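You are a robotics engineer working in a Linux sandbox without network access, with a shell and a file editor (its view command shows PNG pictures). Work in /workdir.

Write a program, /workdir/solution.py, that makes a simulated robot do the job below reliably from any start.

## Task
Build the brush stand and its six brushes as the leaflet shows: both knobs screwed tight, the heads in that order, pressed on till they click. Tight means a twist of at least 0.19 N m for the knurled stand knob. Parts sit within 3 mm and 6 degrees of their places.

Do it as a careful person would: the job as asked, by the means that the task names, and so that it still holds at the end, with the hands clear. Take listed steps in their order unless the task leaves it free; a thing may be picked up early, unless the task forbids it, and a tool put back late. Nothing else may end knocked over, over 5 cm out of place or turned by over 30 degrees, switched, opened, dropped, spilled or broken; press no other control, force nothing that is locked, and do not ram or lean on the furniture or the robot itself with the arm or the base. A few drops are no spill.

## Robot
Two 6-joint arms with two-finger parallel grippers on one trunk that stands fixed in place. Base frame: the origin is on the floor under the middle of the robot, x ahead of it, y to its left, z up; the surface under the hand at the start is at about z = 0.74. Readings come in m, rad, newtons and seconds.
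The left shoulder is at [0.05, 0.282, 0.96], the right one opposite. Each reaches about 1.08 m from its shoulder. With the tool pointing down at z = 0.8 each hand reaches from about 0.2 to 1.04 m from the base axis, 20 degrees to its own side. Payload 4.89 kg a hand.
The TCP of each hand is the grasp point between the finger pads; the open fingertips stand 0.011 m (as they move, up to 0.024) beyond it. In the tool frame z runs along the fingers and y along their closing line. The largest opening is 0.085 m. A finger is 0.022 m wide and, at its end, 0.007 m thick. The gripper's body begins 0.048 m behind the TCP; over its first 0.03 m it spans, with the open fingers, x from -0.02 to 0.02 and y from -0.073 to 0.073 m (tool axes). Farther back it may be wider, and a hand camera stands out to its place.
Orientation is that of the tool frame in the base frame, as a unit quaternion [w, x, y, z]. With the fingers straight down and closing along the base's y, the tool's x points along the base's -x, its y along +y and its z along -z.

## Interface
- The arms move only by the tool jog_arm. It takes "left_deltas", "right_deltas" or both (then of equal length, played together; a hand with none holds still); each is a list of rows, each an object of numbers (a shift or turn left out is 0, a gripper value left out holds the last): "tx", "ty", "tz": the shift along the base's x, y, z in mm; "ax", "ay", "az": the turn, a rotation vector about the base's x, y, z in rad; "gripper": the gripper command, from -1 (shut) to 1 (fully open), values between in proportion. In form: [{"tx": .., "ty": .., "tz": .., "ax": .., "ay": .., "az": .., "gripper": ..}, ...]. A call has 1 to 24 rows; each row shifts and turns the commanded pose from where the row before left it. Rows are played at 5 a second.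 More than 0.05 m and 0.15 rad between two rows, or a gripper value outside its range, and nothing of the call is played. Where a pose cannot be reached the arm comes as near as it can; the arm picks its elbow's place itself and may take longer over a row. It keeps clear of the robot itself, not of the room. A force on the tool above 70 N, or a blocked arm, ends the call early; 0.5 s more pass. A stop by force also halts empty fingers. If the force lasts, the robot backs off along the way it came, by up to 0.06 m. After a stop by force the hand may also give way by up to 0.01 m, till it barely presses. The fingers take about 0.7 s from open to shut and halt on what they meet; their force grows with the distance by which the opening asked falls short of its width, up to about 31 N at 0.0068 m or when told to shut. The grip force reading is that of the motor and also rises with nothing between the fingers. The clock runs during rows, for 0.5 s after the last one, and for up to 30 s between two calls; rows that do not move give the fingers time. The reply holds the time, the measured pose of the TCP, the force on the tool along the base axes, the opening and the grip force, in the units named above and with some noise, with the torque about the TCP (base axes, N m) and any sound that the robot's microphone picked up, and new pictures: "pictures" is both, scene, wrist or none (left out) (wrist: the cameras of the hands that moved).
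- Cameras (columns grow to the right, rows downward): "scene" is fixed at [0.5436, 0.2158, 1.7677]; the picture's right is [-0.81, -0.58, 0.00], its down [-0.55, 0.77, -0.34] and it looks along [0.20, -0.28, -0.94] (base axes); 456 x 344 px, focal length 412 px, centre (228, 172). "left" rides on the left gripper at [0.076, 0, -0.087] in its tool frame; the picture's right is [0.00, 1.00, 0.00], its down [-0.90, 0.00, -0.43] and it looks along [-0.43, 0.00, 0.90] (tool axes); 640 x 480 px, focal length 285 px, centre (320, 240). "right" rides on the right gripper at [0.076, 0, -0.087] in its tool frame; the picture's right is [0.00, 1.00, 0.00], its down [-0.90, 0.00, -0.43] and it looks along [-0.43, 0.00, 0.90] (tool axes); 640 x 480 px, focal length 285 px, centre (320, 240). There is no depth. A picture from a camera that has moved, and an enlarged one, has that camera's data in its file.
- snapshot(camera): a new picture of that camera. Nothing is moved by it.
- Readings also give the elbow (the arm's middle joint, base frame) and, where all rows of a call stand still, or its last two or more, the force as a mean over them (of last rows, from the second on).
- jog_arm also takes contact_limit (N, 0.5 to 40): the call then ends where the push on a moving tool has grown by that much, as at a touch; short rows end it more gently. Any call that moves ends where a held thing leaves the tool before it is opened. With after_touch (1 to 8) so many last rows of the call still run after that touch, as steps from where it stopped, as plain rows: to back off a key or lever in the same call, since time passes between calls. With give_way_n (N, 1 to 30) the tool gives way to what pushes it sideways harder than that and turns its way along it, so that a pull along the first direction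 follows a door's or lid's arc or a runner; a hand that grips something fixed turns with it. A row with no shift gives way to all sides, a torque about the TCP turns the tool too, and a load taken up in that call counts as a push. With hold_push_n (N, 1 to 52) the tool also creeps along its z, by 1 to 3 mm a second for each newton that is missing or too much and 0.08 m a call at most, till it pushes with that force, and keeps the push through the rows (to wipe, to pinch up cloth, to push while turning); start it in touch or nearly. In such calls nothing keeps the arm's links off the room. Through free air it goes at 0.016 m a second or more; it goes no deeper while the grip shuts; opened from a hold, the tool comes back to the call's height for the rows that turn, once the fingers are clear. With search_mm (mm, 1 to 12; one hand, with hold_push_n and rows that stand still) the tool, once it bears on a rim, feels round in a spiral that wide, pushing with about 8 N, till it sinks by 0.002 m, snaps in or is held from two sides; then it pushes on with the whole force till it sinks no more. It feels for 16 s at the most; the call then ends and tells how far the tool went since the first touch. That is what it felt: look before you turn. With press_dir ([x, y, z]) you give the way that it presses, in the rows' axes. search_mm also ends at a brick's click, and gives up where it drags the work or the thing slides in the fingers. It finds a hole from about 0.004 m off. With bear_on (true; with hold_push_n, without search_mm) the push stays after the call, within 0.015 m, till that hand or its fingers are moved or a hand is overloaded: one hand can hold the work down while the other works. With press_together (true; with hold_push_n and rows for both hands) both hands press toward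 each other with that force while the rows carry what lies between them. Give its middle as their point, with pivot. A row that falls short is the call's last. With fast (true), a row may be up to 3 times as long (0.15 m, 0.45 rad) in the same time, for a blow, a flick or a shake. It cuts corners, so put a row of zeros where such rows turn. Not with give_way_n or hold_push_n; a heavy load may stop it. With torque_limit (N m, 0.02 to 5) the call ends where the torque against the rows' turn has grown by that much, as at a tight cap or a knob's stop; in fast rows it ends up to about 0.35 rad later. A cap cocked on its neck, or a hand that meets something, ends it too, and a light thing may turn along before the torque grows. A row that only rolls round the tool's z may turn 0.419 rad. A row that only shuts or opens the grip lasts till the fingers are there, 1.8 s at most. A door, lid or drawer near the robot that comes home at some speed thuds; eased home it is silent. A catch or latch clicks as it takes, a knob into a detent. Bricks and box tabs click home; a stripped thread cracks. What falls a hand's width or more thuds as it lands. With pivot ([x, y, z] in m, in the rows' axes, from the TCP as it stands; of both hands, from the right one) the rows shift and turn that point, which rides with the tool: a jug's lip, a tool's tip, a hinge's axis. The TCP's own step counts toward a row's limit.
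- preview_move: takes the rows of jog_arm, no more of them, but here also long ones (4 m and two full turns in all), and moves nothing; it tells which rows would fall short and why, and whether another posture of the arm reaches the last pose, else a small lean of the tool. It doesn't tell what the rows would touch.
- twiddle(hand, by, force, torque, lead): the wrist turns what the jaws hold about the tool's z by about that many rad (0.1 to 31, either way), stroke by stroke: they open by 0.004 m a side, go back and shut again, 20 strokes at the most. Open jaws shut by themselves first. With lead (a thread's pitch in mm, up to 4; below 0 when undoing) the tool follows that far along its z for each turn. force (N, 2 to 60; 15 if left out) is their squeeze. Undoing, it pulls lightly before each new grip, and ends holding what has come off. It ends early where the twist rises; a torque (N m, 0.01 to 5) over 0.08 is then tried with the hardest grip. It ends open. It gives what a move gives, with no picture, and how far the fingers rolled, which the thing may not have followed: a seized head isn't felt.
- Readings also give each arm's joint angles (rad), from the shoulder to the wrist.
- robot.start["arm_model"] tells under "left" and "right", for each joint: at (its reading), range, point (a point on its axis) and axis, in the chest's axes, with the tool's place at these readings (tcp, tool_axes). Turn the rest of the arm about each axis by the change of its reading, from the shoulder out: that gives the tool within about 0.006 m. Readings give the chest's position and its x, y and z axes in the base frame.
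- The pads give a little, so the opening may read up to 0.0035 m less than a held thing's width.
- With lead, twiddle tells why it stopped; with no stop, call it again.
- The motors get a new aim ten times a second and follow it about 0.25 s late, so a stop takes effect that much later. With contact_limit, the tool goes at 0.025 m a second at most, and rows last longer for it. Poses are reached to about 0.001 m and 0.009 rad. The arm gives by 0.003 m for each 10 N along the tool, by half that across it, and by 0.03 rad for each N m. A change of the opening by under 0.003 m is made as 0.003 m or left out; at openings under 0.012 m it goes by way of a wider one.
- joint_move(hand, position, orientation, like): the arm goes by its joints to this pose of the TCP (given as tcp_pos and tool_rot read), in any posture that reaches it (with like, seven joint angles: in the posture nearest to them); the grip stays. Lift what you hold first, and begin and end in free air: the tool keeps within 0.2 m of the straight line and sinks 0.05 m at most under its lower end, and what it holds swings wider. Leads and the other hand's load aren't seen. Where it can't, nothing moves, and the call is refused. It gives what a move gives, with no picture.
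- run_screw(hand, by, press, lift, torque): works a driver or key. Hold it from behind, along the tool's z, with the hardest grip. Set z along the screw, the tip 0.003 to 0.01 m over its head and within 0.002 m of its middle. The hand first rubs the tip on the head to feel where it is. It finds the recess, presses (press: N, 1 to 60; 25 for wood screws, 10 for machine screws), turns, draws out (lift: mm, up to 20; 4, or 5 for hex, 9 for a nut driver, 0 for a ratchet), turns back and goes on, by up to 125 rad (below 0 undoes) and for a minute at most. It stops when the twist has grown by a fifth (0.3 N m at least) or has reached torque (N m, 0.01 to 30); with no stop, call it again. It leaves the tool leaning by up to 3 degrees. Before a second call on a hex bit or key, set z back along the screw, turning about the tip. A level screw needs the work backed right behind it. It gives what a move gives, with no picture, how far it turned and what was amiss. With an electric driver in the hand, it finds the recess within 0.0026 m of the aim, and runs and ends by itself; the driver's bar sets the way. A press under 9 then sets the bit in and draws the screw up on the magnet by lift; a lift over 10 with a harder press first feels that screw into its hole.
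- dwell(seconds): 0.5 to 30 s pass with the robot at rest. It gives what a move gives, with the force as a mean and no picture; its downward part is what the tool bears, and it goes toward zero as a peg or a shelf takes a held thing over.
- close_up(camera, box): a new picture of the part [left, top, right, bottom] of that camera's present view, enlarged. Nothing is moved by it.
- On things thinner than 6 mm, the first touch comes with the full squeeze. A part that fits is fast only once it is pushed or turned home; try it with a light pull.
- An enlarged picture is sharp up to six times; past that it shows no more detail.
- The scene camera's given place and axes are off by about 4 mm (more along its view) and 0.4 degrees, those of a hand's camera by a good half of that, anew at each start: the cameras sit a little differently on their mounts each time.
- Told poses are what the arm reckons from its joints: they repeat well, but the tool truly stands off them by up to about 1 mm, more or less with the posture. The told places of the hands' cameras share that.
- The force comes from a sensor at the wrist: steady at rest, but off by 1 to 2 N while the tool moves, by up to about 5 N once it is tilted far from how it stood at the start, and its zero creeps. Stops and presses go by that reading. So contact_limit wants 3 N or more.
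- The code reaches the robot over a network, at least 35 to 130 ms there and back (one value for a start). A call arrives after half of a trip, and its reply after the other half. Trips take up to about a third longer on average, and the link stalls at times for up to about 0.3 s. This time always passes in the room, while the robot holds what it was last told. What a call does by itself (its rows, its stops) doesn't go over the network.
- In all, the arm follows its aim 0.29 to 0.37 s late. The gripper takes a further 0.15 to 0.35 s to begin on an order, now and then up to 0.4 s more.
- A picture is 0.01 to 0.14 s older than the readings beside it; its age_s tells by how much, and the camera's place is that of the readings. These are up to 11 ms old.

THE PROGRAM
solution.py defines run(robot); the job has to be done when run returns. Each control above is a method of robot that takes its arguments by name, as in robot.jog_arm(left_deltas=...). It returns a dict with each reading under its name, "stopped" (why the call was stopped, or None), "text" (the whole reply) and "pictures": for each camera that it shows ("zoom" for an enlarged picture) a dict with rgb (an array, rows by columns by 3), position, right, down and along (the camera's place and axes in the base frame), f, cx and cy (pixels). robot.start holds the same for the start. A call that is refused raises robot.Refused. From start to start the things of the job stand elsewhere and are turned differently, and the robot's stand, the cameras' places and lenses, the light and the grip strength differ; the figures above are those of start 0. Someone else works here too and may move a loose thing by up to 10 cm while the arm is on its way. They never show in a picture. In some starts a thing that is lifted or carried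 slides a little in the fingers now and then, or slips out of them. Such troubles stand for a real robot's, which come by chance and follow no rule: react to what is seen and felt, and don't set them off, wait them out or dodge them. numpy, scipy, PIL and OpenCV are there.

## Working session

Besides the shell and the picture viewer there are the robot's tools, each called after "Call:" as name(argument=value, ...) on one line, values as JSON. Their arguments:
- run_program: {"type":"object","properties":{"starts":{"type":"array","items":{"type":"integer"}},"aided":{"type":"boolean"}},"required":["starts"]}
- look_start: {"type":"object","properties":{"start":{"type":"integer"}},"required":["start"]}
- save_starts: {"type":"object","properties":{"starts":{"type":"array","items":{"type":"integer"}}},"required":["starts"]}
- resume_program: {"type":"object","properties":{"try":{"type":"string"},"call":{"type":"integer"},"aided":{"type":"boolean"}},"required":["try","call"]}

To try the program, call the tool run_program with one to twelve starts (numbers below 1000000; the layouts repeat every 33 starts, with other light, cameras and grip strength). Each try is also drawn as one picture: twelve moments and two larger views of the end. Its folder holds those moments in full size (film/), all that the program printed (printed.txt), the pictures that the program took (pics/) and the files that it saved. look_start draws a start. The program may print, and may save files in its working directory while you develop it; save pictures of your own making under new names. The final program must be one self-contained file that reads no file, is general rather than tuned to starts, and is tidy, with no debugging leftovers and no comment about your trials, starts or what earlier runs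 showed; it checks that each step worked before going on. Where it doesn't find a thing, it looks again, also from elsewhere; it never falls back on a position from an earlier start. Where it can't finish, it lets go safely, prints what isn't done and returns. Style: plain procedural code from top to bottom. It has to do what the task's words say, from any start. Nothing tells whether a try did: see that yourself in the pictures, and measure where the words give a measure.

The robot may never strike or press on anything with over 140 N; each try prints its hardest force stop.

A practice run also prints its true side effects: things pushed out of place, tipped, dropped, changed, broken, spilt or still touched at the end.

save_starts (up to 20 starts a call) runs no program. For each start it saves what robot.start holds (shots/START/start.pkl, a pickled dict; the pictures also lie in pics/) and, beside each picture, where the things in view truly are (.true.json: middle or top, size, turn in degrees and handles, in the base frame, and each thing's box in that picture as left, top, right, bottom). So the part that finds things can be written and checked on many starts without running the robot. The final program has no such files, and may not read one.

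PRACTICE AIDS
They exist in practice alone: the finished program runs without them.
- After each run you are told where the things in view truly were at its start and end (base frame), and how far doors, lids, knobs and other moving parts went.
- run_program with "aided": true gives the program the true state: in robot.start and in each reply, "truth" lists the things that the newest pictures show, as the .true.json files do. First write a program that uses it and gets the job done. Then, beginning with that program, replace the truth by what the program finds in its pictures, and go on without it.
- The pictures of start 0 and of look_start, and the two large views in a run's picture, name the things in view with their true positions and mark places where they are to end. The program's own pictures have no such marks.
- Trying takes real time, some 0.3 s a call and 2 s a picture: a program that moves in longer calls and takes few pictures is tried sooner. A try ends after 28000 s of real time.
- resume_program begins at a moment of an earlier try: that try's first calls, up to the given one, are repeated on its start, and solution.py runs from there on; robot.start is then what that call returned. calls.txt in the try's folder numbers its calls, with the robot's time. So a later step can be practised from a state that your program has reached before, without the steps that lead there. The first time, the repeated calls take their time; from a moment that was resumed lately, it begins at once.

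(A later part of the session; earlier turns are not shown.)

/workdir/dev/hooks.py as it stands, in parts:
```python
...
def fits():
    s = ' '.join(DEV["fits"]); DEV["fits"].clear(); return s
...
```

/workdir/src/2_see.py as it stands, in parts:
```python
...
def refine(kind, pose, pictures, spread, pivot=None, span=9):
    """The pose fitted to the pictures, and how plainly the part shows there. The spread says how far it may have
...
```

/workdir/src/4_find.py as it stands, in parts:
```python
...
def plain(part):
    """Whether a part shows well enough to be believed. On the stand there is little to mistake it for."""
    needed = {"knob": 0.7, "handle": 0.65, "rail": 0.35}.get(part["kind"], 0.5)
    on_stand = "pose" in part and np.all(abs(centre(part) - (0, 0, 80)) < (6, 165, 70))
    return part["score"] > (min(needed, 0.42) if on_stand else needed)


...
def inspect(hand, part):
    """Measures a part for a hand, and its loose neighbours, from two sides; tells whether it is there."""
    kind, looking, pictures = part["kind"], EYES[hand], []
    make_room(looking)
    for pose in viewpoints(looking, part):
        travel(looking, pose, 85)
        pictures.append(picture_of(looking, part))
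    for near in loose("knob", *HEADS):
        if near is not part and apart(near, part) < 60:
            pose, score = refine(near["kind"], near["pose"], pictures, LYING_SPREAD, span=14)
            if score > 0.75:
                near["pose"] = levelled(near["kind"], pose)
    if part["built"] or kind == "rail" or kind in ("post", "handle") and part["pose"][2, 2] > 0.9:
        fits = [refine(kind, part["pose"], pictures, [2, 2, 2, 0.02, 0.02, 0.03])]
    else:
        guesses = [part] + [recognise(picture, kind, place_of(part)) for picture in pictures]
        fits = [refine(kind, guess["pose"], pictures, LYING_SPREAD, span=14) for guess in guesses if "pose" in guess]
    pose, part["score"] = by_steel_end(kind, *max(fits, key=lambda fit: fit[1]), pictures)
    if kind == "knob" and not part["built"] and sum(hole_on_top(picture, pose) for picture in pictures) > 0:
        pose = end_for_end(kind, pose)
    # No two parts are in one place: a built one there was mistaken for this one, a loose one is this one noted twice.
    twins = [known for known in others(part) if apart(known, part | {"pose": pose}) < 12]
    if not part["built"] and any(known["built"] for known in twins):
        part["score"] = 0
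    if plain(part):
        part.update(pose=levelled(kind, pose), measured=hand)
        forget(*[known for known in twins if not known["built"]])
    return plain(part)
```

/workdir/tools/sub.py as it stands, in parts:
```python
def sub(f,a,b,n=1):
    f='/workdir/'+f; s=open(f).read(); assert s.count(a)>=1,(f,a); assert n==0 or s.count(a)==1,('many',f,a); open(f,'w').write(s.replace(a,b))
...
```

```bash
cd /workdir; cat src/2_see.py
```

```text
# ---------------------------------------------------------------- Seeing

def colour_map(picture, colour):
    """How well each pixel has the colour, from 0 to 1."""
    if colour not in picture["maps"]:
        hue, saturation, value = cv2.split(picture["hsv"])
        usual, tolerance, pale, rich, dark, bright = COLOURS[colour]
        if colour == "gold":
            # Its reflections are as pale as the wooden racks, but yellower.
            pale = pale - 0.045 * np.clip(hue - 36, 0, 4)
        margins = [(tolerance - abs((hue - usual + 180) % 360 - 180)) / 6, (saturation - pale) / 0.08,
                   (rich - saturation) / 0.08, (value - dark) / 0.08, (bright - value) / 0.12]
        match = np.clip(0.5 + np.min(margins, axis=0), 0, 1)
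        if colour == "gold":
            # Glare that gold surrounds is gold, too.
            match = np.maximum(match, binary_fill_holes(cv2.dilate(match, np.ones((5, 5))) > 0.3) & (value > 0.95))
        elif colour == "white":
            # White bristles differ from the table by their dark streaks.
            streaks = cv2.morphologyEx(value, cv2.MORPH_BLACKHAT, np.ones((7, 7))) > 0.04 * value + 0.008
            streaked = np.clip(5 * cv2.GaussianBlur(streaks.astype(np.float32), (0, 0), 3) - 0.5, 0, 1)
            match = cv2.morphologyEx(match * streaked, cv2.MORPH_CLOSE, np.ones((15, 15)))
        picture["maps"][colour] = match
    return picture["maps"][colour]


def sample(image, pixels):
    grid = (pixels - 0.5).astype(np.float32).reshape(-1, pixels.shape[-2], 2)
    values = cv2.remap(image, grid, None, cv2.INTER_LINEAR, borderMode=cv2.BORDER_REPLICATE)
    return values.reshape(pixels.shape[:-1] + image.shape[2:])


def project(picture, points):
    """Pixels of points given in the camera's axes."""
    return picture["centre"] + picture["f"] * points[..., :2] / np.maximum(points[..., 2:], 1)


def in_view(picture, points):
    """Which of the points, in the camera's axes, are in the picture and not behind a hand."""
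    pixels = project(picture, points)
    seen = (points[:, 2] > 20) & np.all((pixels > 3) & (pixels < np.array(picture["rgb"].shape[1::-1]) - 3), axis=1)
    for camera_on_tool, boxes in picture["screens"]:
        rays = points[seen] @ camera_on_tool[:3, :3].T + 1e-9
        ends = np.sort((boxes[:, :, None] - camera_on_tool[:3, 3]) / rays, axis=1)
        enter, leave = ends[:, 0].max(axis=2), ends[:, 1].min(axis=2)
        seen[seen] = ~np.any((enter < leave) & (enter > 0) & (enter < 0.97), axis=0)
    return seen


def uncovered(picture, kind, pose, points):
    """Which of a part's points are neither in a hole nor behind a fixture that rises above its ground."""
    places, eye, upright = moved(pose, points), picture["camera"][:3, 3], bool(pose[2, 2] > 0.9)
    covers = np.array(FIXTURES + [RAIL_BOX] * (kind == "handle" and upright))
    walls = covers[covers[:, 5] > ground(middle(kind, pose))]
    share = (walls[:, 5] - places[:, 2:]) / (eye[2] - places[:, 2:])
    passing = places[:, None, :2] + share[..., None] * (eye - places)[:, None, :2]
    crossed = np.all(abs(passing - walls[:, :2]) < walls[:, 2:4], axis=2)
    hidden = np.any(crossed & (places[:, 2:] < walls[:, 5] - 3), axis=1)
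    if kind in ("post", "handle") and upright:
        hidden |= np.any((distances(places, covers) <= 0) & (places[:, 2:] < covers[:, 5] + 2), axis=1)
    return ~hidden


def hull_samples(picture, placing, corners):
    """Points round a convex body's outline, their outward directions in the picture, and the outline's sides."""
    pixels = project(picture, moved(placing, corners))
    ring = cv2.convexHull(pixels.astype(np.float32), returnPoints=False)[:, 0]
    ring = np.append(ring, ring[0])
    sides = np.diff(pixels[ring], axis=0) + 1e-9
    outward = unit(sides[:, ::-1] * (1, -1))
    walked = np.append(0, np.cumsum(np.linalg.norm(sides, axis=1)))
    count = int(np.clip(walked[-1] * np.linalg.norm(placing[:3, 3]) / picture["f"] / 1.2, 16, 200))
    stops = (np.arange(count) + 0.5) * walked[-1] / count
    points = np.column_stack([np.interp(stops, walked, corners[ring, k]) for k in range(3)])
    return points, outward[np.searchsorted(walked, stops) - 1], (outward, np.sum(outward * pixels[ring[:-1]], axis=1))


def outline(picture, kind, placing):
    """The edges that a part so placed before the camera shows, as (colour, points, directions away from it)."""
    shape, eye = SHAPES[kind], inverse(placing)[:3, 3]
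    hulls = [hull_samples(picture, placing, corners) for _, corners in shape["pieces"]]
    colours = [colour for colour, _ in shape["pieces"]]
    remote = [max(corners[:, 2].min() - eye[2], eye[2] - corners[:, 2].max()) for _, corners in shape["pieces"]]
    edges = {}
    for i, (points, outward, _) in enumerate(hulls):
        beyond = project(picture, moved(placing, points)) + outward
        keep = np.ones(len(points), bool)
        for j, (_, _, (sides, limits)) in enumerate(hulls):
            covered = np.all(beyond @ sides.T < limits, axis=1)
            if j != i and (remote[j] < remote[i] or colours[j] == colours[i]):
                keep &= ~covered
            elif j != i:
                edges.setdefault(colours[j], []).append((points[covered], -outward[covered]))
        edges.setdefault(colours[i], []).append((points[keep], outward[keep]))
    for side, corners in shape["holes"]:
        if side * unit(eye - corners[0])[2] > 0.12:
            points, outward, _ = hull_samples(picture, placing, corners)
            edges.setdefault(shape["colours"][0], []).append((points, -outward))
    shown = []
    for colour, lots in edges.items():
        points, outward = map(np.vstack, zip(*lots))
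        seen = in_view(picture, moved(placing, points))
        if kind == "handle" and picture["holding"]:
            seen &= points[:, 2] < 60
        elif kind != "base" and not picture["holding"]:
            seen &= uncovered(picture, kind, picture["camera"] @ placing, points)
        if seen.sum() > 5:
            shown.append((colour, points[seen], outward[seen]))
    return shown


def edge_offsets(picture, colour, pixels, outward, reach):
    """Per edge point: how many pixels outward the colour's true edge lies, and how plain it is."""
    offsets = np.arange(-16, 17) * max(reach / 11, 0.5)
    along = outward[:, ::-1] * (1, -1)
    grid = pixels[:, None] + offsets[:, None] * outward[:, None]
    match = sample(colour_map(picture, colour), grid)
    shade = np.mean([sample(picture["rgb"], grid + k * along[:, None]) for k in (-1.5, 0, 1.5)], axis=0)
    sums = np.cumsum(match, axis=1)
    step = (2 * sums[:, 4:-4] - match[:, 4:-4] - sums[:, 8:] - sums[:, :-8] + match[:, :-8]) / 4
    change = np.linalg.norm(shade[:, 5:-3] - shade[:, 3:-5], axis=2)
    strength = change * (0.1 + np.maximum(step, 0)) * np.exp(-0.5 * (offsets[4:-4] / max(reach * 0.7, 2)) ** 2) + 1e-6
    near = abs(np.arange(25) - strength.argmax(axis=1)[:, None]) <= 2
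    weight = near * strength ** 3
    best = strength.max(axis=1)
    return weight @ offsets[4:-4] / weight.sum(axis=1), best / (best + 0.03)


def fit_edges(kind, pictures, placing, spread, reach, x):
    """Finds the numbers x, expected within their spread of zero, for which placing(x, picture) lays the part's edges
    on those in the pictures. Edges are sought within reach mm at first, then ever nearer. One more number, put
    after the others, tells by how much all edges seem swollen."""
    x, prior = np.append(x, 0), 1 / np.square([*spread, 0.1])
    for span in np.geomspace(reach, 0.4, 9):
        normal, right = np.diag(prior), -x * prior
        for picture in pictures:
            now = placing(x, picture)
            nudged = [placing(x + step, picture) for step in 1e-4 * np.eye(len(x))[:-1]]
            for colour, points, outward in outline(picture, kind, now):
                pixels = project(picture, moved(now, points))
                scale = picture["f"] / np.linalg.norm(moved(now, points), axis=1).mean()
                offset, plain = edge_offsets(picture, colour, pixels + x[-1] * scale * outward, outward, span * scale)
                changes = np.array([project(picture, moved(other_pose, points)) - pixels for other_pose in nudged])
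                slopes = np.vstack([np.sum(changes * outward, axis=2) / 1e-4, np.full(len(points), scale)])
                noise = max(0.4 * span * scale, 0.6) + scale * (0.8 if colour in BRISTLES else 0.1)
                weight = plain ** 2 / (noise ** 2 + offset ** 2)
                normal += (slopes * weight) @ slopes.T
                right += (slopes * weight) @ offset
        x = x + np.linalg.solve(normal, right)
    return x


def contrast(picture, kind, pose, shifts=np.zeros((1, 2)), depth=1.5):
    """How plainly the part's colours end at its outline, from 0 to 1, for each shift in the picture."""
    placing = inverse(picture["camera"]) @ pose
    step = depth * scale_at(picture, middle(kind, pose))
    scores = {}
    for colour, points, outward in outline(picture, kind, placing):
        pixels, match = project(picture, moved(placing, points)) + shifts[:, None], colour_map(picture, colour)
        inside, outside = sample(match, pixels - step * outward), sample(match, pixels + step * outward)
        scores[colour] = np.mean(inside * (1 - outside), axis=1)
    needed = SHAPES[kind]["colours"]
    return np.prod([scores.get(colour, np.zeros(len(shifts))) for colour in needed], axis=0) ** (1 / len(needed))


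def best_match(picture, kind, poses, span):
    """Of the poses, each shifted across the view by up to span mm: the best contrast, that pose's number, the shift."""
    steps = np.linspace(-span, span, 13)
    shifts, axes = np.array(list(itertools.product(steps, steps))), picture["camera"][:3, :3]
    best = -1, None, None
    for number, pose in enumerate(poses):
        distance = max((middle(kind, pose) - picture["camera"][:3, 3]) @ axes[:, 2], 20)
        scores = contrast(picture, kind, pose, shifts * picture["f"] / distance, max(span / 5, 1.5))
        if scores.max() > best[0]:
            best = scores.max(), number, axes[:, :2] @ shifts[scores.argmax()]
    return best


def refine(kind, pose, pictures, spread, pivot=None, span=9):
    """The pose fitted to the pictures, and how plainly the part shows there. The spread says how far it may have
    shifted along and turned about the pivot's axes; it is sought within span mm."""
    pivot = pose_of(middle(kind, pose)) if pivot is None else pivot
    axes = pivot[:3, :3]

    def changed(x):
        return pivot @ motion(x) @ inverse(pivot) @ pose

    freest = 3 + np.argmax(spread[3:])
    turns = [np.eye(6)[freest] * share * spread[freest] for share in (0, -0.7, 0.7, -1.4, 1.4, -2.1, 2.1)]
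    normal, right, best = np.diag(1 / np.square(spread[:3])), np.zeros(3), (-1, None)
    for picture in pictures:
        score, number, shift = best_match(picture, kind, map(changed, turns), span)
        ray = unit(middle(kind, pose) + shift - picture["camera"][:3, 3]) @ axes
        across = (np.eye(3) - np.outer(ray, ray)) * (3 * score) ** 4
        normal, right, best = normal + across, right + across @ (shift @ axes), max(best, (score, number))
    x = turns[best[1]] + np.append(np.linalg.solve(normal, right), np.zeros(3))
    x = fit_edges(kind, pictures, lambda x, picture: inverse(picture["camera"]) @ changed(x), spread, span / 3, x)
    return changed(x), np.mean([contrast(picture, kind, changed(x))[0] for picture in pictures])


def hole_on_top(picture, pose):
    """Evidence that a knob's hole is at the end which its pose calls the top: above zero for, below zero against."""
    facing = unit(picture["camera"][:3, 3] - middle("knob", pose)) @ pose[:3, 2]
    rings = [moved(inverse(picture["camera"]) @ pose, round_body((18 * (facing > 0), radius))) for radius in (2.5, 7)]
    inner, outer = (sample(picture["rgb"], project(picture, ring)) for ring in rings)
    difference = np.percentile(np.linalg.norm(inner - outer, axis=1) / np.linalg.norm(outer + 0.01, axis=1), 60)
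    return np.clip(difference - 0.1, -0.1, 0.1) * np.sign(facing) * max(abs(facing) - 0.25, 0)


def steel_end(picture, kind, pose):
    """How plainly the steel end of a post or a handle stands out from what is behind it."""
    placing, step = inverse(picture["camera"]) @ pose, scale_at(picture, middle(kind, pose))
    for colour, points, outward in outline(picture, kind, placing):
        if colour == "steel":
            pixels = project(picture, moved(placing, points))
            across = np.array([sample(picture["rgb"], pixels + depth * step * outward) for depth in (-2, -1, 0, 1, 2)])
            return np.percentile(np.linalg.norm(np.ptp(across, axis=0), axis=1), 35)
    return 0


def end_for_end(kind, pose):
    return pose @ pose_of(SHAPES[kind]["pieces"][0][1][:, 2].max() * Z, turn(Y, 180))


def by_steel_end(kind, pose, score, pictures):
    """A lying post's or handle's pose with the steel end where it shows, and its score in the light of that."""
    if kind not in ("post", "handle") or pose[2, 2] > 0.9:
        return pose, score
    fits = [(pose, score), refine(kind, end_for_end(kind, pose), pictures, LYING_SPREAD, span=6)]
    shows = [np.mean([steel_end(picture, kind, pose) for picture in pictures]) for pose, _ in fits]
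    pose, score = fits[np.argmax(shows)]
    return pose, score * min(max(shows) / 0.18, 1.3)


def scale_at(picture, spot):
    """Pixels to the mm at a spot."""
    return picture["f"] / np.linalg.norm(spot - picture["camera"][:3, 3])


def above_ground(picture, ray, height):
    """The place on a ray from the camera that is so high above the ground."""
    eye, level = picture["camera"][:3, 3], MAT
    for _ in range(2):
        place = eye + ray * (level + height - eye[2]) / min(ray[2], -0.01)
        level = ground(place)
    return place


def patches(picture, colour):
    """The places of a colour's patches in the work area: the thickest spots of gold, or the middles of others."""
    blur = scale_at(picture, picture["camera"][:3, 3] * (1, 1, 0))
    mask = (cv2.GaussianBlur(colour_map(picture, colour), (0, 0), blur) > 0.5).astype(np.uint8)
    thickness, places = cv2.distanceTransform(mask, cv2.DIST_L2, 5), []
    _, labels, _, middles = cv2.connectedComponentsWithStats(mask)
    while 1.5 < thickness.max() < 999:
        _, radius, _, pixel = cv2.minMaxLoc(thickness)
        label = labels[pixel[::-1]]
        where = pixel if colour == "gold" else middles[label]
        place = above_ground(picture, picture["camera"][:3, :3] @ [*(where - picture["centre"]) / picture["f"], 1], 9)
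        scale = scale_at(picture, place)
        cv2.circle(thickness, pixel, int(max(radius + 6 * scale, 15 * scale, 4)), 0, -1)
        if colour != "gold":
            thickness[labels == label] = 0
        # The leaflet's drawings would pass for posts and handles.
        drawn = colour != "gold" and place[0] > LEAFLET_FOOT
        if radius > 2.6 * scale and over(WORK_AREA, place) and not drawn:
            places.append(place)
    return places


def attitudes(kind):
    """The ways a part may rest: the height of its middle, and its axes for each heading. A long part may have fallen
    onto a rack or the stand. Once a search has failed, any part may be propped up on something."""
    if kind == "rail":
        return [(8 + rise, [turn(Z, heading) for heading in range(0, 180, 3)]) for rise in (0, 41, 61)]
    shape, headings = SHAPES[kind], range(0, 180 if kind == "knob" else 360, 10)
    height = shape["width"] / 2 + (kind in HEADS)
    ways = [(height, [leaning(heading, 83 if kind in HEADS else 90) for heading in headings]),
            (shape["middle"], [turn(Z, heading) for heading in range(0, 90, 15 if kind == "post" else 90)])]
    if kind == "buffing head":
        ways.append((shape["size"] - shape["middle"], [turn(Y, 180)]))
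    if kind in ("post", "handle"):
        ways += [(level + rise, choices) for level, choices in ways for rise in (15, 32, 53, 73)]
    if ROBOT["vain searches"]:
        ways += [(height + rise, [leaning(heading, lean) for heading in headings])
                 for rise, lean in ((3, 65), (6, 40), (14, 112), (20, 135), (RAIL_TOP, 90))]
    return ways


def recognise(picture, kind, place):
    """The part of that kind which best explains the patch at a place, with how plainly and wholly it shows."""
    shape, eye = SHAPES[kind], picture["camera"][:3, 3]
    part, span = {"kind": kind, "score": 0}, max(9, shape["size"] / 8)
    if colour_map(picture, shape["colours"][-1]).sum() < 60 * scale_at(picture, place) ** 2:
        return part
    for height, choices in attitudes(kind):
        spot = above_ground(picture, place - eye, height)
        score, number, shift = best_match(picture, kind, [resting(kind, spot, axes) for axes in choices], span)
        if score > 0.25:
            pose = resting(kind, above_ground(picture, spot + shift - eye, height), choices[number])
            pose, score = refine(kind, pose, [picture], [5, 5, 0.4, 0.03, 0.03, 0.06], span=span)
            pose, score = by_steel_end(kind, pose, score, [picture])
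            score *= in_view(picture, moved(inverse(picture["camera"]) @ pose, shape["corners"])).mean()
            if score > part["score"]:
                part.update(pose=pose, score=score)
    return part
```

```bash
cd /workdir; cat dev/x_drop2.py; cat dev/hooks.py; ls runs | tail -12
```

```text
import sys, zlib
_follow2 = follow
def follow(h, poses, *a):
    f = sys._getframe(1); names = []
    while f and len(names) < 6: names.append(f.f_code.co_name); f = f.f_back
    if h in HELD and HELD[h]["part"]["kind"] in ("post", "rail", "handle"):
        rng = DEV.setdefault("rng", np.random.default_rng(zlib.crc32(np.asarray(ROBOT["controls"].start["pictures"].get("scene", {"rgb": np.zeros(3)})["rgb"]).tobytes())))
        way = HELD[h]; kind = way["part"]["kind"]
        if "fate" not in way:
            first = DEV["step"] not in DEV.setdefault("tried", set()); DEV["tried"].add(DEV["step"])
            way["fate"] = rng.choice(["lift", "carry", "none"], p=[0.3, 0.3, 0.4]) if first else "none"
        if way["fate"] == "lift" and names[0] == "take" or way["fate"] == "carry" and names[0] == "travel":
            rows = rows_through(h, poses) + [row(h)] * 2
            k = int(rng.integers(0, 2)) if way["fate"] == "lift" else int(rng.integers(0, min(9, len(rows) - 2)))
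            way["fate"] = "none"; rows[k] |= jaws(way["held"] + 7)
            play(h, rows[:k + 2]); log('PRINT forced drop', kind, names[0], k, held_pose(way)[:3, 3].round())
            set_jaws(h, 0)
            raise Setback("dropped")
    return _follow2(h, poses, *a)
_persist = persist
def persist(n, step, *a):
    if a and a[0] in HEADS + ["knob"]: return True
    if a: DEV["step"] = (a[0], a[1][1, 3])
    r = _persist(min(n, 9), step, *a)
    if not r and a: log('PRINT GAVE UP', a[0], [desc(p['kind'], p['pose']) for p in loose(a[0])])
    return r


# ======== DEV HOOKS
import pickle, time, traceback, base64
np.set_printoptions(precision=1, suppress=True, linewidth=190)
DEV = {"n": 0, "log": None, "ev": None, "depth": 0, "truth": [], "cpu": 0, "fits": []}
_print = print
def log(*a):
    if not DEV["log"]: DEV["log"] = open('log.txt', 'w', buffering=1)
    t = ROBOT.get("reply", {}).get("time_s", 0)
    DEV["log"].write(f"{DEV['n']:4d} {t:6.0f} " + ' ' * DEV["depth"] + ' '.join(map(str, a)) + '\n')
def print(*a):
    log('PRINT', *a, fits())
    import sys
    if sys.exc_info()[0] not in (None, Setback): log('EXC', traceback.format_exc())
    if 'Stopped' in str(a[0]): _print(*a)
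def event(*a):
    if not DEV["ev"]: DEV["ev"] = open('events.pk', 'wb')
    pickle.dump(a, DEV["ev"]); DEV["ev"].flush()
_call = call
def call(control, **k):
    DEV["n"] += 1
    r = _call(control, **k)
    if r.get("truth"): DEV["truth"] = r["truth"]
    t = r.get("text", "")
    for line in t.split('\n'):
        if 'heard' in line or 'sound' in line: log('HEARD', line[:150])
    if r.get("stopped") and 'contact_limit' not in k and 'torque_limit' not in k or control == 'twiddle': log('STOP', control, str(r.get("stopped"))[:150], '|', t.split('\n')[0][:200] if control == 'twiddle' else '')
    elif r.get("stopped") and 'changed by as much' not in str(r["stopped"]) and 'torque grew' not in str(r["stopped"]): log('STOP', str(r["stopped"])[:150])
    return r
_photograph = photograph
def photograph(hand, *a):
    p = _photograph(hand, *a); p["n"] = DEV["n"]
    event("pic", DEV["n"], {k: p[k] for k in ('hand', 'f', 'opening', 'centre', 'told', 'holding')}, tool(hand))
    return p
def desc(kind, pose):
    a = pose[:3, 2]
    if kind == 'rail': return f"{pose[:3,3]} yaw{1000*pose[0,1]*np.sign(pose[1,1]):.1f} z{1000*a[:2]}"
    return f"{pose[:3,3]} h{np.degrees(np.arctan2(a[1], a[0])):.0f} l{np.degrees(np.arccos(np.clip(a[2],-1,1))):.1f}"
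_refine = refine
def refine(kind, pose, pictures, spread, *a, **k):
    out = _refine(kind, pose, pictures, spread, *a, **k)
    import sys
    who = sys._getframe(1).f_code.co_name.replace('fitted', 'look_from_side')
    if who != 'recognise':
        event("refine", who, kind, pose, out[0], out[1], [p["n"] for p in pictures], spread, a, k)
        if who != 'inspect': DEV["fits"].append(f"{out[1]:.2f}{out[0][:3, 3] - sys._getframe(1).f_locals.get('before', pose)[:3, 3]}{np.degrees(np.linalg.norm(out[0][:3, 2] - pose[:3, 2])):.1f}")
    return out
def traced(name, before=None, after=None):
    f = globals()[name]
    def g(*a, **k):
        if before:
            s = before(*a, **k)
            if s is not None: log(name, s)
        DEV["depth"] += 1; t0 = time.process_time()
        try: r = f(*a, **k)
        finally: DEV["depth"] -= 1
        if after:
            s = after(r, *a, **k)
            if s is not None: log(name, '->', s, f"cpu{time.process_time()-t0:.1f}" if time.process_time() - t0 > 3 else '')
        return r
    globals()[name] = g
def dway(w):
    if not w: return None
    g = inverse(w["grip"]); return f"{w['hand']} cost{w['cost']:.1f} tcp{g[:3,3]} tilt{np.degrees(np.arccos(np.clip(-g[2,2],-1,1))):.0f} held{w['held']:.1f} w{w['width']:.0f}"
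def dparts(): 
    for p in loose("knob", *HEADS): log('  part', p['kind'], f"{p['score']:.2f}", desc(p['kind'], p['pose']))
def snap(kind, target):
    event("state", DEV["n"], pickle.dumps((PARTS, STAND, MOUNT, WHITE, HELD, (ROBOT["clicked"], EYES))), kind, target[1, 3])
    return f"{kind} y{target[1,3]:.0f} ======"
def cal_after(r, h):
    event("cal", STAND, MOUNT, WHITE); return f"{h} {r} {STAND[h][:3,3]} {1000*STAND[h][1,0]:.1f} {MOUNT[h][:3,3]} {WHITE[h]}"
def tl(h):
    p = tool(h); return f"tool{p[:3,3]} z{100*p[:3,2]} y{100*p[:3,1]}"
traced('calibrate', None, cal_after)
traced('get_to_know', None, lambda r: dparts())
traced('fit', snap, lambda r, *a: r)
traced('inspect', None, lambda r, h, p: f"{h} {p['kind']} {r} {p['score']:.2f} {desc(p['kind'], p['pose'])}")
traced('plan_fitting', None, lambda r, p, t, hs: f"{list(hs)} {dway(r)}" if len(hs) == 1 or not r else None)
traced('plan_shifting', None, lambda r, p, hs: f"{p['kind']} {list(hs)} {dway(r)}")
traced('plan_pushing', None, lambda r, p: f"{p['kind']} {r and (r[0], r[1][:3,3], r[2])}")
traced('search', lambda k, s: f"{k} {s}", lambda r, k, s: [desc(k, p['pose']) for p in loose(k)])
traced('grasp', None, lambda r, p, w: f"{fits()} open{opening(w['hand']):.1f} {tl(w['hand'])}")
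traced('sighted', None, lambda r, h, k, t: desc(k, r) if r is not t else None)
traced('press', None, lambda r, h, f: f"{desc(HELD[h]['part']['kind'], held_pose(HELD[h]))} F{np.array(ROBOT['reply'][h+'_wrist_force'])} open{opening(h):.1f}" if h in HELD else None)
traced('click_on', None, lambda r, w: f"{r} {desc(w['part']['kind'], held_pose(w))} open{opening(w['hand']):.1f}")
traced('screw_tight', None, lambda r, w: f"{r} {tl(w['hand'])}")
traced('set_down', None, lambda r, w, p: f"{w['part']['kind']} {desc(w['part']['kind'], w['part']['pose'])} for {desc(w['part']['kind'], p)}")
traced('push', lambda p, h, pose, s: f"{p['kind']} {h} {s}")
def fits():
    s = ' '.join(DEV["fits"]); DEV["fits"].clear(); return s
_lag = look_at_grip
def look_at_grip(w):
    g = w["grip"]
    try: return _lag(w)
    finally: log('grip', 'CHANGED' if w["grip"] is not g else '', fits(), desc(w['part']['kind'], held_pose(w)) if w["grip"] is not g else '')
_follow = follow
def follow(h, poses, *a):
    try: _follow(h, poses, *a)
    finally:
        e = poses[-1][:3, 3] - tool(h)[:3, 3]
        if np.linalg.norm(e) > 6: log('SHORT', h, e, tl(h), f"reach{reach(h, poses[-1]):.0f}")
_lfs = look_from_side
def look_from_side(w):
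    g = w["grip"]; n = DEV["n"]
    try: _lfs(w)
    finally:
        if DEV["n"] > n:
            a, b = tool(w['hand']) @ g, held_pose(w)
            log('side', w['part']['kind'], [f[:4] for f in DEV["fits"]], b[:3, 3] - a[:3, 3], f"swing{np.degrees(b[0, 2] - a[0, 2]):.1f}"); fits()
_slide = slide
def slide(h, s):
    _slide(h, s)
    import sys
    if sys._getframe(1).f_code.co_name == 'bear_down': DEV.setdefault("steps", []).append(f"{tool(h)[2,3]:.1f}:{downward_push(h):.0f}")
def steplog(r, *a):
    s = ' '.join(DEV.get("steps", [])); DEV["steps"] = []; return s or None
traced('bear_down', None, steplog)
traced('square_up', lambda h, p: h)
traced('press_home', lambda h, p: h)
traced('nip', None, lambda r, w, t: f'{r} {t:.2f}')
traced('recover', lambda: '')
traced('get_at', lambda p: p['kind'])
_run = run
RESUME = None
#RESUME
def run(robot):
    global get_to_know, steps
    try:
        if RESUME:
            n, blob, kind, y = pickle.loads(base64.b64decode(RESUME))
            ROBOT.update(controls=robot); DEV["n"] = n; call("dwell", seconds=0.5); robot.start = ROBOT["reply"]
            P, S, M, W, H, c = pickle.loads(blob); PARTS[:] = P; STAND.update(S); MOUNT.update(M); WHITE.update(W); HELD.update(H); c = c if type(c) is tuple else (c, {}); ROBOT["clicked"] = bool(c[0]); EYES.update(c[1])
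            event("cal", STAND, MOUNT, WHITE)
            _steps, first = steps, [True]
            def steps():
                s = _steps()
                if first[0]:
                    first[0] = False
                    return s[[i for i, (k, t) in enumerate(s) if k == kind and abs(t[1, 3] - y) < 1][0]:]
                return s
            get_to_know = lambda: True
        _run(robot)
        log('END')
    except Exception:
        log(traceback.format_exc()); raise
052_start1049
052_start1050
052_start1052
052_start1054
053_start1056
053_start1057
053_start1058
053_start1059
053_start1060
053_start1061
053_start1062
053_start1063
```

```bash
cd /workdir; python3 - <<'P'
exec(open('tools/sub.py').read())
sub('src/4_find.py','''        fits = [refine(kind, part["pose"], pictures, [2, 2, 2, 0.02, 0.02, 0.03])]
    else:''','''        fits = [refine(kind, part["pose"], pictures, STANDING_SPREAD)]
        if not part["built"] and not plain(part | {"score": fits[0][1]}):
            rough = refine(kind, part["pose"], pictures, [12, 12, 12, *STANDING_SPREAD[3:]], span=18)[0]
            fits.append(refine(kind, rough, pictures, STANDING_SPREAD))
    else:''')
P
grep -n "LYING_SPREAD" src/1_geo.py; cat src/1_geo.py
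```

```text
57:LYING_SPREAD = [6, 6, 10, 0.14, 0.14, 0.15]
"""Builds the make-up brush stand: posts, rail, knobs, handles, heads.

Lengths are in mm. Places are given in the stand's frame, whose origin is the middle of the marble base's top;
each hand measures that frame with its own camera. A pose is a 4 x 4 matrix. A part's z runs from the end that
goes down to the end that goes up, and its origin is the middle of the lower end.
"""
import functools
import itertools

import cv2
import numpy as np
from scipy.ndimage import binary_fill_holes
from scipy.spatial.transform import Rotation

X, Y, Z = np.eye(3)
SIDE = {"left": 1, "right": -1}

# The kit.
HEADS = ["powder head", "blusher head", "buffing head", "highlighter head", "blending head", "concealer head"]
POST_HOLES = [155.0, -155.0]
HANDLE_HOLES = [110.0, 66.0, 22.0, -22.0, -66.0, -110.0]
HOLE_FLOOR, RAIL_SEAT, RAIL_TOP, STUD_TOP, HEAD_SEAT, SPIGOT_TOP = -10.0, 45.0, 53.0, 63.0, 85.0, 95.0
TIGHT_ENOUGH, TIGHT, TIGHTEST, THREAD_PITCH = 0.21, 0.27, 0.34, 1.25

# For each kind: the height of its lower end where it meets what takes it, and the height below which it is in.
FITS = {"post": (0, -6), "rail": (STUD_TOP, RAIL_SEAT + 3.5), "knob": (STUD_TOP, STUD_TOP - 1.5),
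        "handle": (RAIL_TOP, -5)}
FITS |= {kind: (SPIGOT_TOP, SPIGOT_TOP - 3.5) for kind in HEADS}

# Ways to hold a part for fitting it: the tool's tilts from the part's axis, best first, and the heights on that axis
# at which the fingers cross it. Heads that flare are held by the straight end of the ferrule.
GRIPS = {"post": ((45, 55, 35, 65), (37, 42)), "rail": ((40, 25, 10), (4,)), "knob": ((0,), (18,)),
         "handle": ((45, 55, 65, 35), (87,))}
GRIPS |= {kind: ((66, 61, 70, 55), (2, -1) if kind in HEADS[:4] else (7, 3, 11, -1)) for kind in HEADS}

# The work place: heights, and boxes as (middle x, middle y, half x, half y, corner radius, top).
TABLE, MAT, TABLE_EDGE = -38.0, -20.0, -256.0
MAT_BOX = (-30, 0, 171, 370, 0, MAT)
BASE_BOX = (0, 0, 37.5, 175, 0, 0)
RAIL_BOX = (0, 0, 18, 170, 0, RAIL_TOP)
FIXTURES = [MAT_BOX, BASE_BOX, (70, -280, 18, 51, 0, -7), (9, 250, 77, 14, 0, 12), (9, 310, 77, 14, 0, 12),
            (105, 88, 30, 6, 0, -10), (105, -88, 30, 6, 0, -10)]
FIXTURES += [(-123, y, 0, 0, 4.5, -9) for y in np.linspace(-172.5, 172.5, 6)]
RAIL_REST = (105, 0, -10)
RACKED = [("rail", RAIL_REST)] + [("post", (70, y, MAT)) for y in (-252, -308)]
RACKED += [("handle", (x, y, MAT)) for x in (-50, 10, 70) for y in (250, 310)]
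WORK_AREA = (-10, 0, 260, 540, 0, TABLE)
LEAFLET_FOOT, LEAFLET_HALF_WIDTH = 180, 270

# Colours beside the marble's white: hue, its tolerance, least and most saturation, least and most brightness.
COLOURS = {
    "gold": (42, 13, 0.48, 1.1, 0.15, 9), "brown": (20, 10, 0.3, 0.7, 0.06, 0.6), "pink": (340, 13, 0.3, 0.65, 0.2, 9),
    "purple": (268, 22, 0.3, 1.1, 0.08, 9), "teal": (175, 22, 0.3, 1.1, 0.08, 9), "black": (0, 999, -1, 0.28, -1, 0.36),
    "white": (0, 999, -1, 0.18, 0.36, 9), "rose": (0, 19, 0.12, 0.36, 0.25, 9), "copper": (11, 13, 0.26, 0.66, 0.2, 9),
    "steel": (0, 999, -1, 0.16, 0.2, 9), "walnut": (21, 13, 0.12, 0.8, 0.1, 0.78), "marble": (0, 999, -1, 0.4, 0.42, 9),
}
LYING_SPREAD = [6, 6, 10, 0.14, 0.14, 0.15]
BRISTLES = ("brown", "pink", "black", "white", "purple", "teal")

# The robot: the camera on the tool, and the arm's base, links and wrist.
CAMERA_PLACE = np.array([76.0, 0.0, -87.0])
CAMERA_AXES = np.array([[0, -0.9025, -0.4307], [1, 0, 0], [0, -0.4307, 0.9025]])
ARM_BASE, UPPER_ARM, FOREARM, ARM_OFFSET, WRIST, TOOL = (60, 420, 960), 425, 392, 134, 100, 242
MOST_ROLL, PARKED, STRIDE, LOADED_STRIDE = 2.95, (560, 470, 1010), 45, 26
UNDER_JOINT = np.array([(x, y, 0.6 * max(np.hypot(x, y) - 45, 0) - 95)
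                        for x, y in itertools.product(range(-80, 81, 16), repeat=2) if np.hypot(x, y) <= 80])

# Views for the left hand, mirrored for the right, as (x, y, heading, tilt).
CALIBRATION_VIEWS = [(0, 70, 0, -15), (0, 100, 70, 10), (0, 110, 20, 35), (0, 0, 0, 30), (0, -110, -15, 35),
                     (0, -40, -60, 25), (0, 40, -90, 0), (0, 60, -140, 0)]
SURVEY_VIEWS = [(40, 90, -80, 10), (-130, 110, 0, -10), (-110, 330, 0, 0), (120, 280, 0, 5), (30, 400, 80, 0)]


def unit(vector):
    return vector / np.linalg.norm(vector, axis=-1, keepdims=True)


def pose_of(place=(0, 0, 0), axes=np.eye(3)):
    pose = np.eye(4)
    pose[:3, :3], pose[:3, 3] = axes, place
    return pose


def turn(axis, degrees):
    return Rotation.from_rotvec(np.radians(degrees) * np.asarray(axis, float)).as_matrix()


def motion(six):
    return pose_of(six[:3], Rotation.from_rotvec(six[3:6]).as_matrix())


def inverse(pose):
    return pose_of(-pose[:3, :3].T @ pose[:3, 3], pose[:3, :3].T)


def moved(pose, points):
    return np.asarray(points, float) @ pose[:3, :3].T + pose[:3, 3]


def shifted(pose, shift):
    return pose_of(pose[:3, 3] + shift, pose[:3, :3])


def heading_of(direction):
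    return np.degrees(np.arctan2(direction[1], direction[0]))


def leaning(heading, lean):
    """Axes whose z leans from straight up toward the heading and whose y stays level."""
    return turn(Z, heading) @ turn(Y, lean)


def pointing(heading, tilt):
    """Tool axes whose z tilts from straight down toward the heading, with the camera behind."""
    return leaning(heading, 180 - tilt)


def round_body(*profile):
    angles = np.linspace(0, 2 * np.pi, 48, endpoint=False)
    return np.array([(r * np.cos(a), r * np.sin(a), z) for z, r in profile for a in angles])


def box_body(half_x, half_y, *heights):
    return np.array(list(itertools.product((-half_x, half_x), (-half_y, half_y), heights)), float)


def shape_of(colours, pieces, holes, height, width):
    """A shape: the colours it is known by, its convex pieces with their colours, its holes with the side they face,
    the height of its first colour's middle, and the width at which it is held."""
    corners = np.vstack([points for _, points in pieces or holes])
    return {"colours": colours, "pieces": pieces, "holes": holes, "middle": height, "width": width, "corners": corners,
            "size": np.ptp(corners, axis=0).max()}


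def head_shape(colour, flare, *bristles):
    pieces = [("gold", round_body((0, 7.9), (13, 7.9))), ("gold", round_body((13, 7.9), (28, flare))),
              (colour, round_body((28, flare), *bristles))]
    return shape_of(["gold", colour], pieces, [(-1, round_body((0, 4.45)))], 14, 15.8)


def row_of_holes(for_handles, for_posts):
    return [(1, for_handles + y * Y) for y in HANDLE_HOLES] + [(1, for_posts + y * Y) for y in POST_HOLES]


SHAPES = {
    "powder head": head_shape("brown", 11.2, (46, 17), (53, 17.6), (58, 16.4), (63, 13), (67, 7.5), (69, 2)),
    "blusher head": head_shape("pink", 9.8, (42, 14), (50, 14.5), (56, 11.8), (60, 8), (63, 2)),
    "buffing head": head_shape("black", 10.8, (48, 15.2), (50, 12)),
    "highlighter head": head_shape("white", 8.4, (36, 10.6), (43, 11.2), (50, 10.4), (58, 7), (66, 1.5)),
    "blending head": head_shape("purple", 6, (35, 7.6), (41, 8.2), (46, 7), (51, 3.5), (53, 1)),
    "concealer head": head_shape("teal", 5.5, (34, 6.4), (39, 6.1), (42, 4.5), (45, 1)),
    "knob": shape_of(["gold"], [("gold", round_body((0, 11.9), (1, 12.75), (17, 12.75), (18, 11.9)))], [], 9, 25.5),
    "handle": shape_of(["rose"], [("rose", round_body((0, 3.5), (1.3, 4.8), (36, 7), (95.3, 7), (96, 6.4))),
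                                  ("steel", round_body((96, 4.4), (104, 4.4), (105, 3.5)))], [], 55, 13.5),
    "post": shape_of(["copper"], [("copper", np.vstack([box_body(8, 7.6, 0, 54.8), box_body(7.6, 8, 0, 54.8)])),
                                  ("steel", round_body((55, 3.9), (72, 3.9), (73, 2.9)))], [], 28, 16),
    "stud": shape_of(["steel"], [("steel", round_body((0, 3.9), (9, 3.9), (10, 2.9)))], [], 5, 7.8),
    "rail": shape_of(["walnut"], [("walnut", box_body(18, 170, 0, 8))],
                     row_of_holes(round_body((8, 7.5)), round_body((8, 4.5))), 4, 36),
    "base": shape_of(["marble"], [], row_of_holes(round_body((0, 5.85)), box_body(8.5, 8.5, 0)), 0, 75),
}


def middle(kind, pose):
    return moved(pose, SHAPES[kind]["middle"] * Z)


def resting(kind, spot, axes):
    """The pose of a part that has its middle at the spot."""
    return pose_of(spot - SHAPES[kind]["middle"] * axes[:, 2], axes)


def fingertip(opening):
    """How far the fingertips stand beyond the TCP."""
    return np.sqrt(57.5 ** 2 - (opening / 2 - 5.5) ** 2) - 33


def gripper_boxes(opening):
    """The hand as boxes (low corner, high corner) in tool axes."""
    tip, pad = fingertip(opening), opening / 2
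    finger = np.array([[(-11, pad, tip - 6), (11, pad + 6.5, tip)],
                       [(-11, pad, tip - 38), (11, pad + 13, tip - 6)],
                       [(-14, pad + 6, tip - 60), (14, pad + 33, tip - 38)],
                       [(-20, pad / 2, -97), (20, 66 + pad / 4, tip - 60)]])
    body = [[(-20, -40, -97), (20, 40, -48)], [(-38, -38, -160), (38, 38, -97)], [(-55, -25, -122), (-30, 25, -80)],
            [(63, -25, -117), (95, 25, -82)], [(-42, -42, -285), (42, 42, -160)]]
    return np.vstack([finger, np.sort(finger * (1, -1, 1), axis=1), body])
```

```bash
cd /workdir; python3 - <<'P'
exec(open('tools/sub.py').read())
sub('src/1_geo.py','''LYING_SPREAD = [6, 6, 10, 0.14, 0.14, 0.15]
BRISTLES = ("brown", "pink", "black", "white", "purple", "teal")
''','''BRISTLES = ("brown", "pink", "black", "white", "purple", "teal")

# By how much a part's pose may be off before it is measured: three shifts and three turns in rad.
LYING_SPREAD, STANDING_SPREAD = [6, 6, 10, 0.14, 0.14, 0.15], [2, 2, 2, 0.02, 0.02, 0.03]
''')
P
tools/build.sh dev dev/x_drop2.py
```

```text
(no output)
```

Call:
run_program(starts=[1056,1057,1059,1061])

```text
start 1056: the program ran to its end; ended at 371 s after 238 calls; force stops 0; side effects: none; picture: runs/054_start1056/film.png
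truly, at the start (base frame, m): brush rail middle [0.921, 0.0, 0.772], turned -90.0 degrees; square stand post middle [0.886, -0.252, 0.794], turned -90.0 degrees; square stand post middle [0.886, -0.308, 0.794], turned -90.0 degrees; brush handle middle [0.766, 0.31, 0.81], turned -90.0 degrees; brush handle middle [0.766, 0.25, 0.81], turned -90.0 degrees; brush handle middle [0.826, 0.31, 0.81], turned -90.0 degrees; brush handle middle [0.826, 0.25, 0.81], turned -90.0 degrees; brush handle middle [0.886, 0.31, 0.81], turned -90.0 degrees; brush handle middle [0.886, 0.25, 0.81], turned -90.0 degrees; knurled stand knob middle [0.749, -0.308, 0.767], turned 102.0 degrees; knurled stand knob middle [0.97, -0.335, 0.749], turned 121.0 degrees; powder brush head middle [0.713, 0.287, 0.773], turned -80.0 degrees; blusher brush head middle [0.734, 0.145, 0.77], turned 151.0 degrees; buffing brush head middle [0.642, -0.073, 0.77], turned 103.0 degrees; highlighter brush head middle [0.635, 0.06, 0.769], turned 14.0 degrees; blending brush head middle [0.639, -0.184, 0.766], turned 72.0 degrees
truly, at the end (base frame, m): brush rail middle [0.921, 0.0, 0.772], turned -90.0 degrees; square stand post middle [0.872, -0.16, 0.766], turned 75.0 degrees; square stand post middle [0.816, 0.155, 0.804], turned -90.0 degrees; brush handle middle [0.766, 0.31, 0.81], turned -90.0 degrees; brush handle middle [0.766, 0.25, 0.81], turned -90.0 degrees; brush handle middle [0.826, 0.31, 0.81], turned -90.0 degrees; brush handle middle [0.826, 0.25, 0.81], turned -90.0 degrees; brush handle middle [0.886, 0.31, 0.81], turned -90.0 degrees; brush handle middle [0.886, 0.25, 0.81], turned -90.0 degrees; knurled stand knob middle [0.749, -0.308, 0.767], turned 102.0 degrees;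 knurled stand knob middle [0.97, -0.335, 0.749], turned 121.0 degrees; powder brush head middle [0.709, 0.286, 0.772], turned -135.0 degrees; blusher brush head middle [0.736, 0.149, 0.77], turned 88.0 degrees; buffing brush head middle [0.646, -0.072, 0.769], turned 40.0 degrees; highlighter brush head middle [0.636, 0.057, 0.769], turned -57.0 degrees; blending brush head middle [0.639, -0.182, 0.766], turned 74.0 degrees
Stopped. Not done: post, rail, knob, knob, handle, handle, handle, handle, handle, handle, powder head, blusher head, buffing head, highlighter head, blending head, concealer head

start 1057: the program ran to its end; ended at 940 s after 585 calls; force stops 0; side effects: none; picture: runs/054_start1057/film.png
truly, at the start (base frame, m): brush rail middle [0.921, 0.05, 0.772], turned -90.0 degrees; square stand post middle [0.886, -0.202, 0.794], turned -90.0 degrees; square stand post middle [0.886, -0.258, 0.794], turned -90.0 degrees; brush handle middle [0.766, 0.36, 0.81], turned -90.0 degrees; brush handle middle [0.766, 0.3, 0.81], turned -90.0 degrees; brush handle middle [0.826, 0.36, 0.81], turned -90.0 degrees; brush handle middle [0.826, 0.3, 0.81], turned -90.0 degrees; brush handle middle [0.886, 0.36, 0.81], turned -90.0 degrees; brush handle middle [0.886, 0.3, 0.81], turned -90.0 degrees; knurled stand knob middle [0.825, -0.293, 0.767], turned 134.0 degrees; knurled stand knob middle [0.605, -0.129, 0.753], turned -88.0 degrees; powder brush head middle [0.602, -0.016, 0.766], turned 153.0 degrees; blusher brush head middle [0.833, 0.437, 0.752], turned 109.0 degrees; buffing brush head middle [0.64, -0.196, 0.769], turned 64.0 degrees; highlighter brush head middle [0.688, 0.359, 0.769], turned 165.0 degrees;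 blending brush head middle [0.728, -0.264, 0.766], turned 37.0 degrees
truly, at the end (base frame, m): brush rail middle [0.816, 0.05, 0.827], turned -90.0 degrees; square stand post middle [0.816, 0.205, 0.804], turned -91.0 degrees; square stand post middle [0.816, -0.105, 0.804], turned -90.0 degrees; brush handle middle [0.816, -0.016, 0.82], turned -122.0 degrees; brush handle middle [0.816, -0.06, 0.82], turned -72.0 degrees; brush handle middle [0.816, 0.116, 0.82], turned -86.0 degrees; brush handle middle [0.816, 0.028, 0.82], turned -87.0 degrees; brush handle middle [0.816, 0.072, 0.82], turned -94.0 degrees; brush handle middle [0.816, 0.16, 0.82], turned -35.0 degrees; knurled stand knob middle [0.825, -0.293, 0.767], turned 134.0 degrees; knurled stand knob middle [0.605, -0.129, 0.753], turned -88.0 degrees; powder brush head middle [0.651, 0.049, 0.772], turned -145.0 degrees; blusher brush head middle [0.833, 0.437, 0.752], turned 109.0 degrees; buffing brush head middle [0.64, -0.196, 0.769], turned 64.0 degrees; highlighter brush head middle [0.688, 0.359, 0.769], turned 165.0 degrees; blending brush head middle [0.728, -0.264, 0.766], turned 37.0 degrees

start 1059: the program ran to its end; ended at 1255 s after 746 calls; force stops 0; side effects: none; picture: runs/054_start1059/film.png
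truly, at the start (base frame, m): brush rail middle [0.921, 0.0, 0.772], turned -90.0 degrees; square stand post middle [0.886, -0.252, 0.794], turned -90.0 degrees; square stand post middle [0.886, -0.308, 0.794], turned -90.0 degrees; brush handle middle [0.766, 0.31, 0.81], turned -90.0 degrees; brush handle middle [0.766, 0.25, 0.81], turned -90.0 degrees; brush handle middle [0.826, 0.31, 0.81], turned -90.0 degrees; brush handle middle [0.826, 0.25, 0.81], turned -90.0 degrees; brush handle middle [0.886, 0.31, 0.81], turned -90.0 degrees; brush handle middle [0.886, 0.25, 0.81], turned -90.0 degrees; knurled stand knob middle [0.706, -0.327, 0.767], turned -176.0 degrees; knurled stand knob middle [0.868, -0.205, 0.767], turned 21.0 degrees; powder brush head middle [0.692, -0.002, 0.772], turned -109.0 degrees; blusher brush head middle [0.726, 0.189, 0.77], turned 155.0 degrees; buffing brush head middle [0.775, -0.223, 0.769], turned -25.0 degrees; highlighter brush head middle [0.663, 0.283, 0.769], turned -9.0 degrees; blending brush head middle [0.93, -0.342, 0.766], turned -30.0 degrees
truly, at the end (base frame, m): brush rail middle [0.816, 0.0, 0.827], turned -90.0 degrees; square stand post middle [0.816, 0.155, 0.804], turned -90.0 degrees; square stand post middle [0.816, -0.155, 0.804], turned -90.0 degrees; brush handle middle [0.816, -0.066, 0.82], turned -116.0 degrees; brush handle middle [0.816, -0.11, 0.82], turned -79.0 degrees; brush handle middle [0.816, 0.022, 0.82], turned 2.0 degrees; brush handle middle [0.816, -0.022, 0.82], turned -93.0 degrees; brush handle middle [0.816, 0.11, 0.82], turned -88.0 degrees; brush handle middle [0.816, 0.066, 0.82], turned -86.0 degrees; knurled stand knob middle [0.706, -0.327, 0.767], turned -176.0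 degrees; knurled stand knob middle [0.866, -0.2, 0.767], turned 22.0 degrees; powder brush head middle [0.692, -0.002, 0.772], turned -109.0 degrees; blusher brush head middle [0.726, 0.189, 0.77], turned 155.0 degrees; buffing brush head middle [0.775, -0.223, 0.769], turned -25.0 degrees; highlighter brush head middle [0.663, 0.283, 0.769], turned -9.0 degrees; blending brush head middle [0.93, -0.342, 0.766], turned -30.0 degrees

start 1061: the program ran to its end; ended at 815 s after 533 calls; force stops 0; side effects: none; picture: runs/054_start1061/film.png
truly, at the start (base frame, m): brush rail middle [0.921, 0.1, 0.772], turned -90.0 degrees; square stand post middle [0.886, -0.152, 0.794], turned -90.0 degrees; square stand post middle [0.886, -0.208, 0.794], turned -90.0 degrees; brush handle middle [0.766, 0.41, 0.81], turned -90.0 degrees; brush handle middle [0.766, 0.35, 0.81], turned -90.0 degrees; brush handle middle [0.826, 0.41, 0.81], turned -90.0 degrees; brush handle middle [0.826, 0.35, 0.81], turned -90.0 degrees; brush handle middle [0.886, 0.41, 0.81], turned -90.0 degrees; brush handle middle [0.886, 0.35, 0.81], turned -90.0 degrees; knurled stand knob middle [0.699, -0.251, 0.767], turned 142.0 degrees; knurled stand knob middle [0.994, -0.195, 0.749], turned -121.0 degrees; powder brush head middle [0.594, 0.161, 0.76], turned 149.0 degrees; blusher brush head middle [0.706, 0.135, 0.77], turned -176.0 degrees; buffing brush head middle [0.699, 0.086, 0.769], turned 60.0 degrees; highlighter brush head middle [0.644, -0.161, 0.769], turned 163.0 degrees; blending brush head middle [0.732, -0.069, 0.766], turned -14.0 degrees
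truly, at the end (base frame, m): brush rail middle [0.816, 0.1, 0.827], turned -90.0 degrees; square stand post middle [0.816, 0.255, 0.804], turned -90.0 degrees; square stand post middle [0.816, -0.055, 0.804], turned -91.0 degrees; brush handle middle [0.816, 0.034, 0.82], turned -118.0 degrees; brush handle middle [0.816, -0.01, 0.82], turned 179.0 degrees; brush handle middle [0.816, 0.122, 0.82], turned -92.0 degrees; brush handle middle [0.816, 0.078, 0.82], turned -94.0 degrees; brush handle middle [0.816, 0.21, 0.821], turned -105.0 degrees; brush handle middle [0.816, 0.166, 0.82], turned -99.0 degrees; knurled stand knob middle [0.699, -0.251, 0.767], turned 142.0 degrees; knurled stand knob middle [0.994, -0.195, 0.749], turned -121.0 degrees; powder brush head middle [0.594, 0.161, 0.76], turned 150.0 degrees; blusher brush head middle [0.706, 0.135, 0.77], turned -176.0 degrees; buffing brush head middle [0.699, 0.086, 0.769], turned 60.0 degrees; highlighter brush head middle [0.644, -0.161, 0.769], turned 163.0 degrees; blending brush head middle [0.732, -0.069, 0.766], turned -14.0 degrees
```

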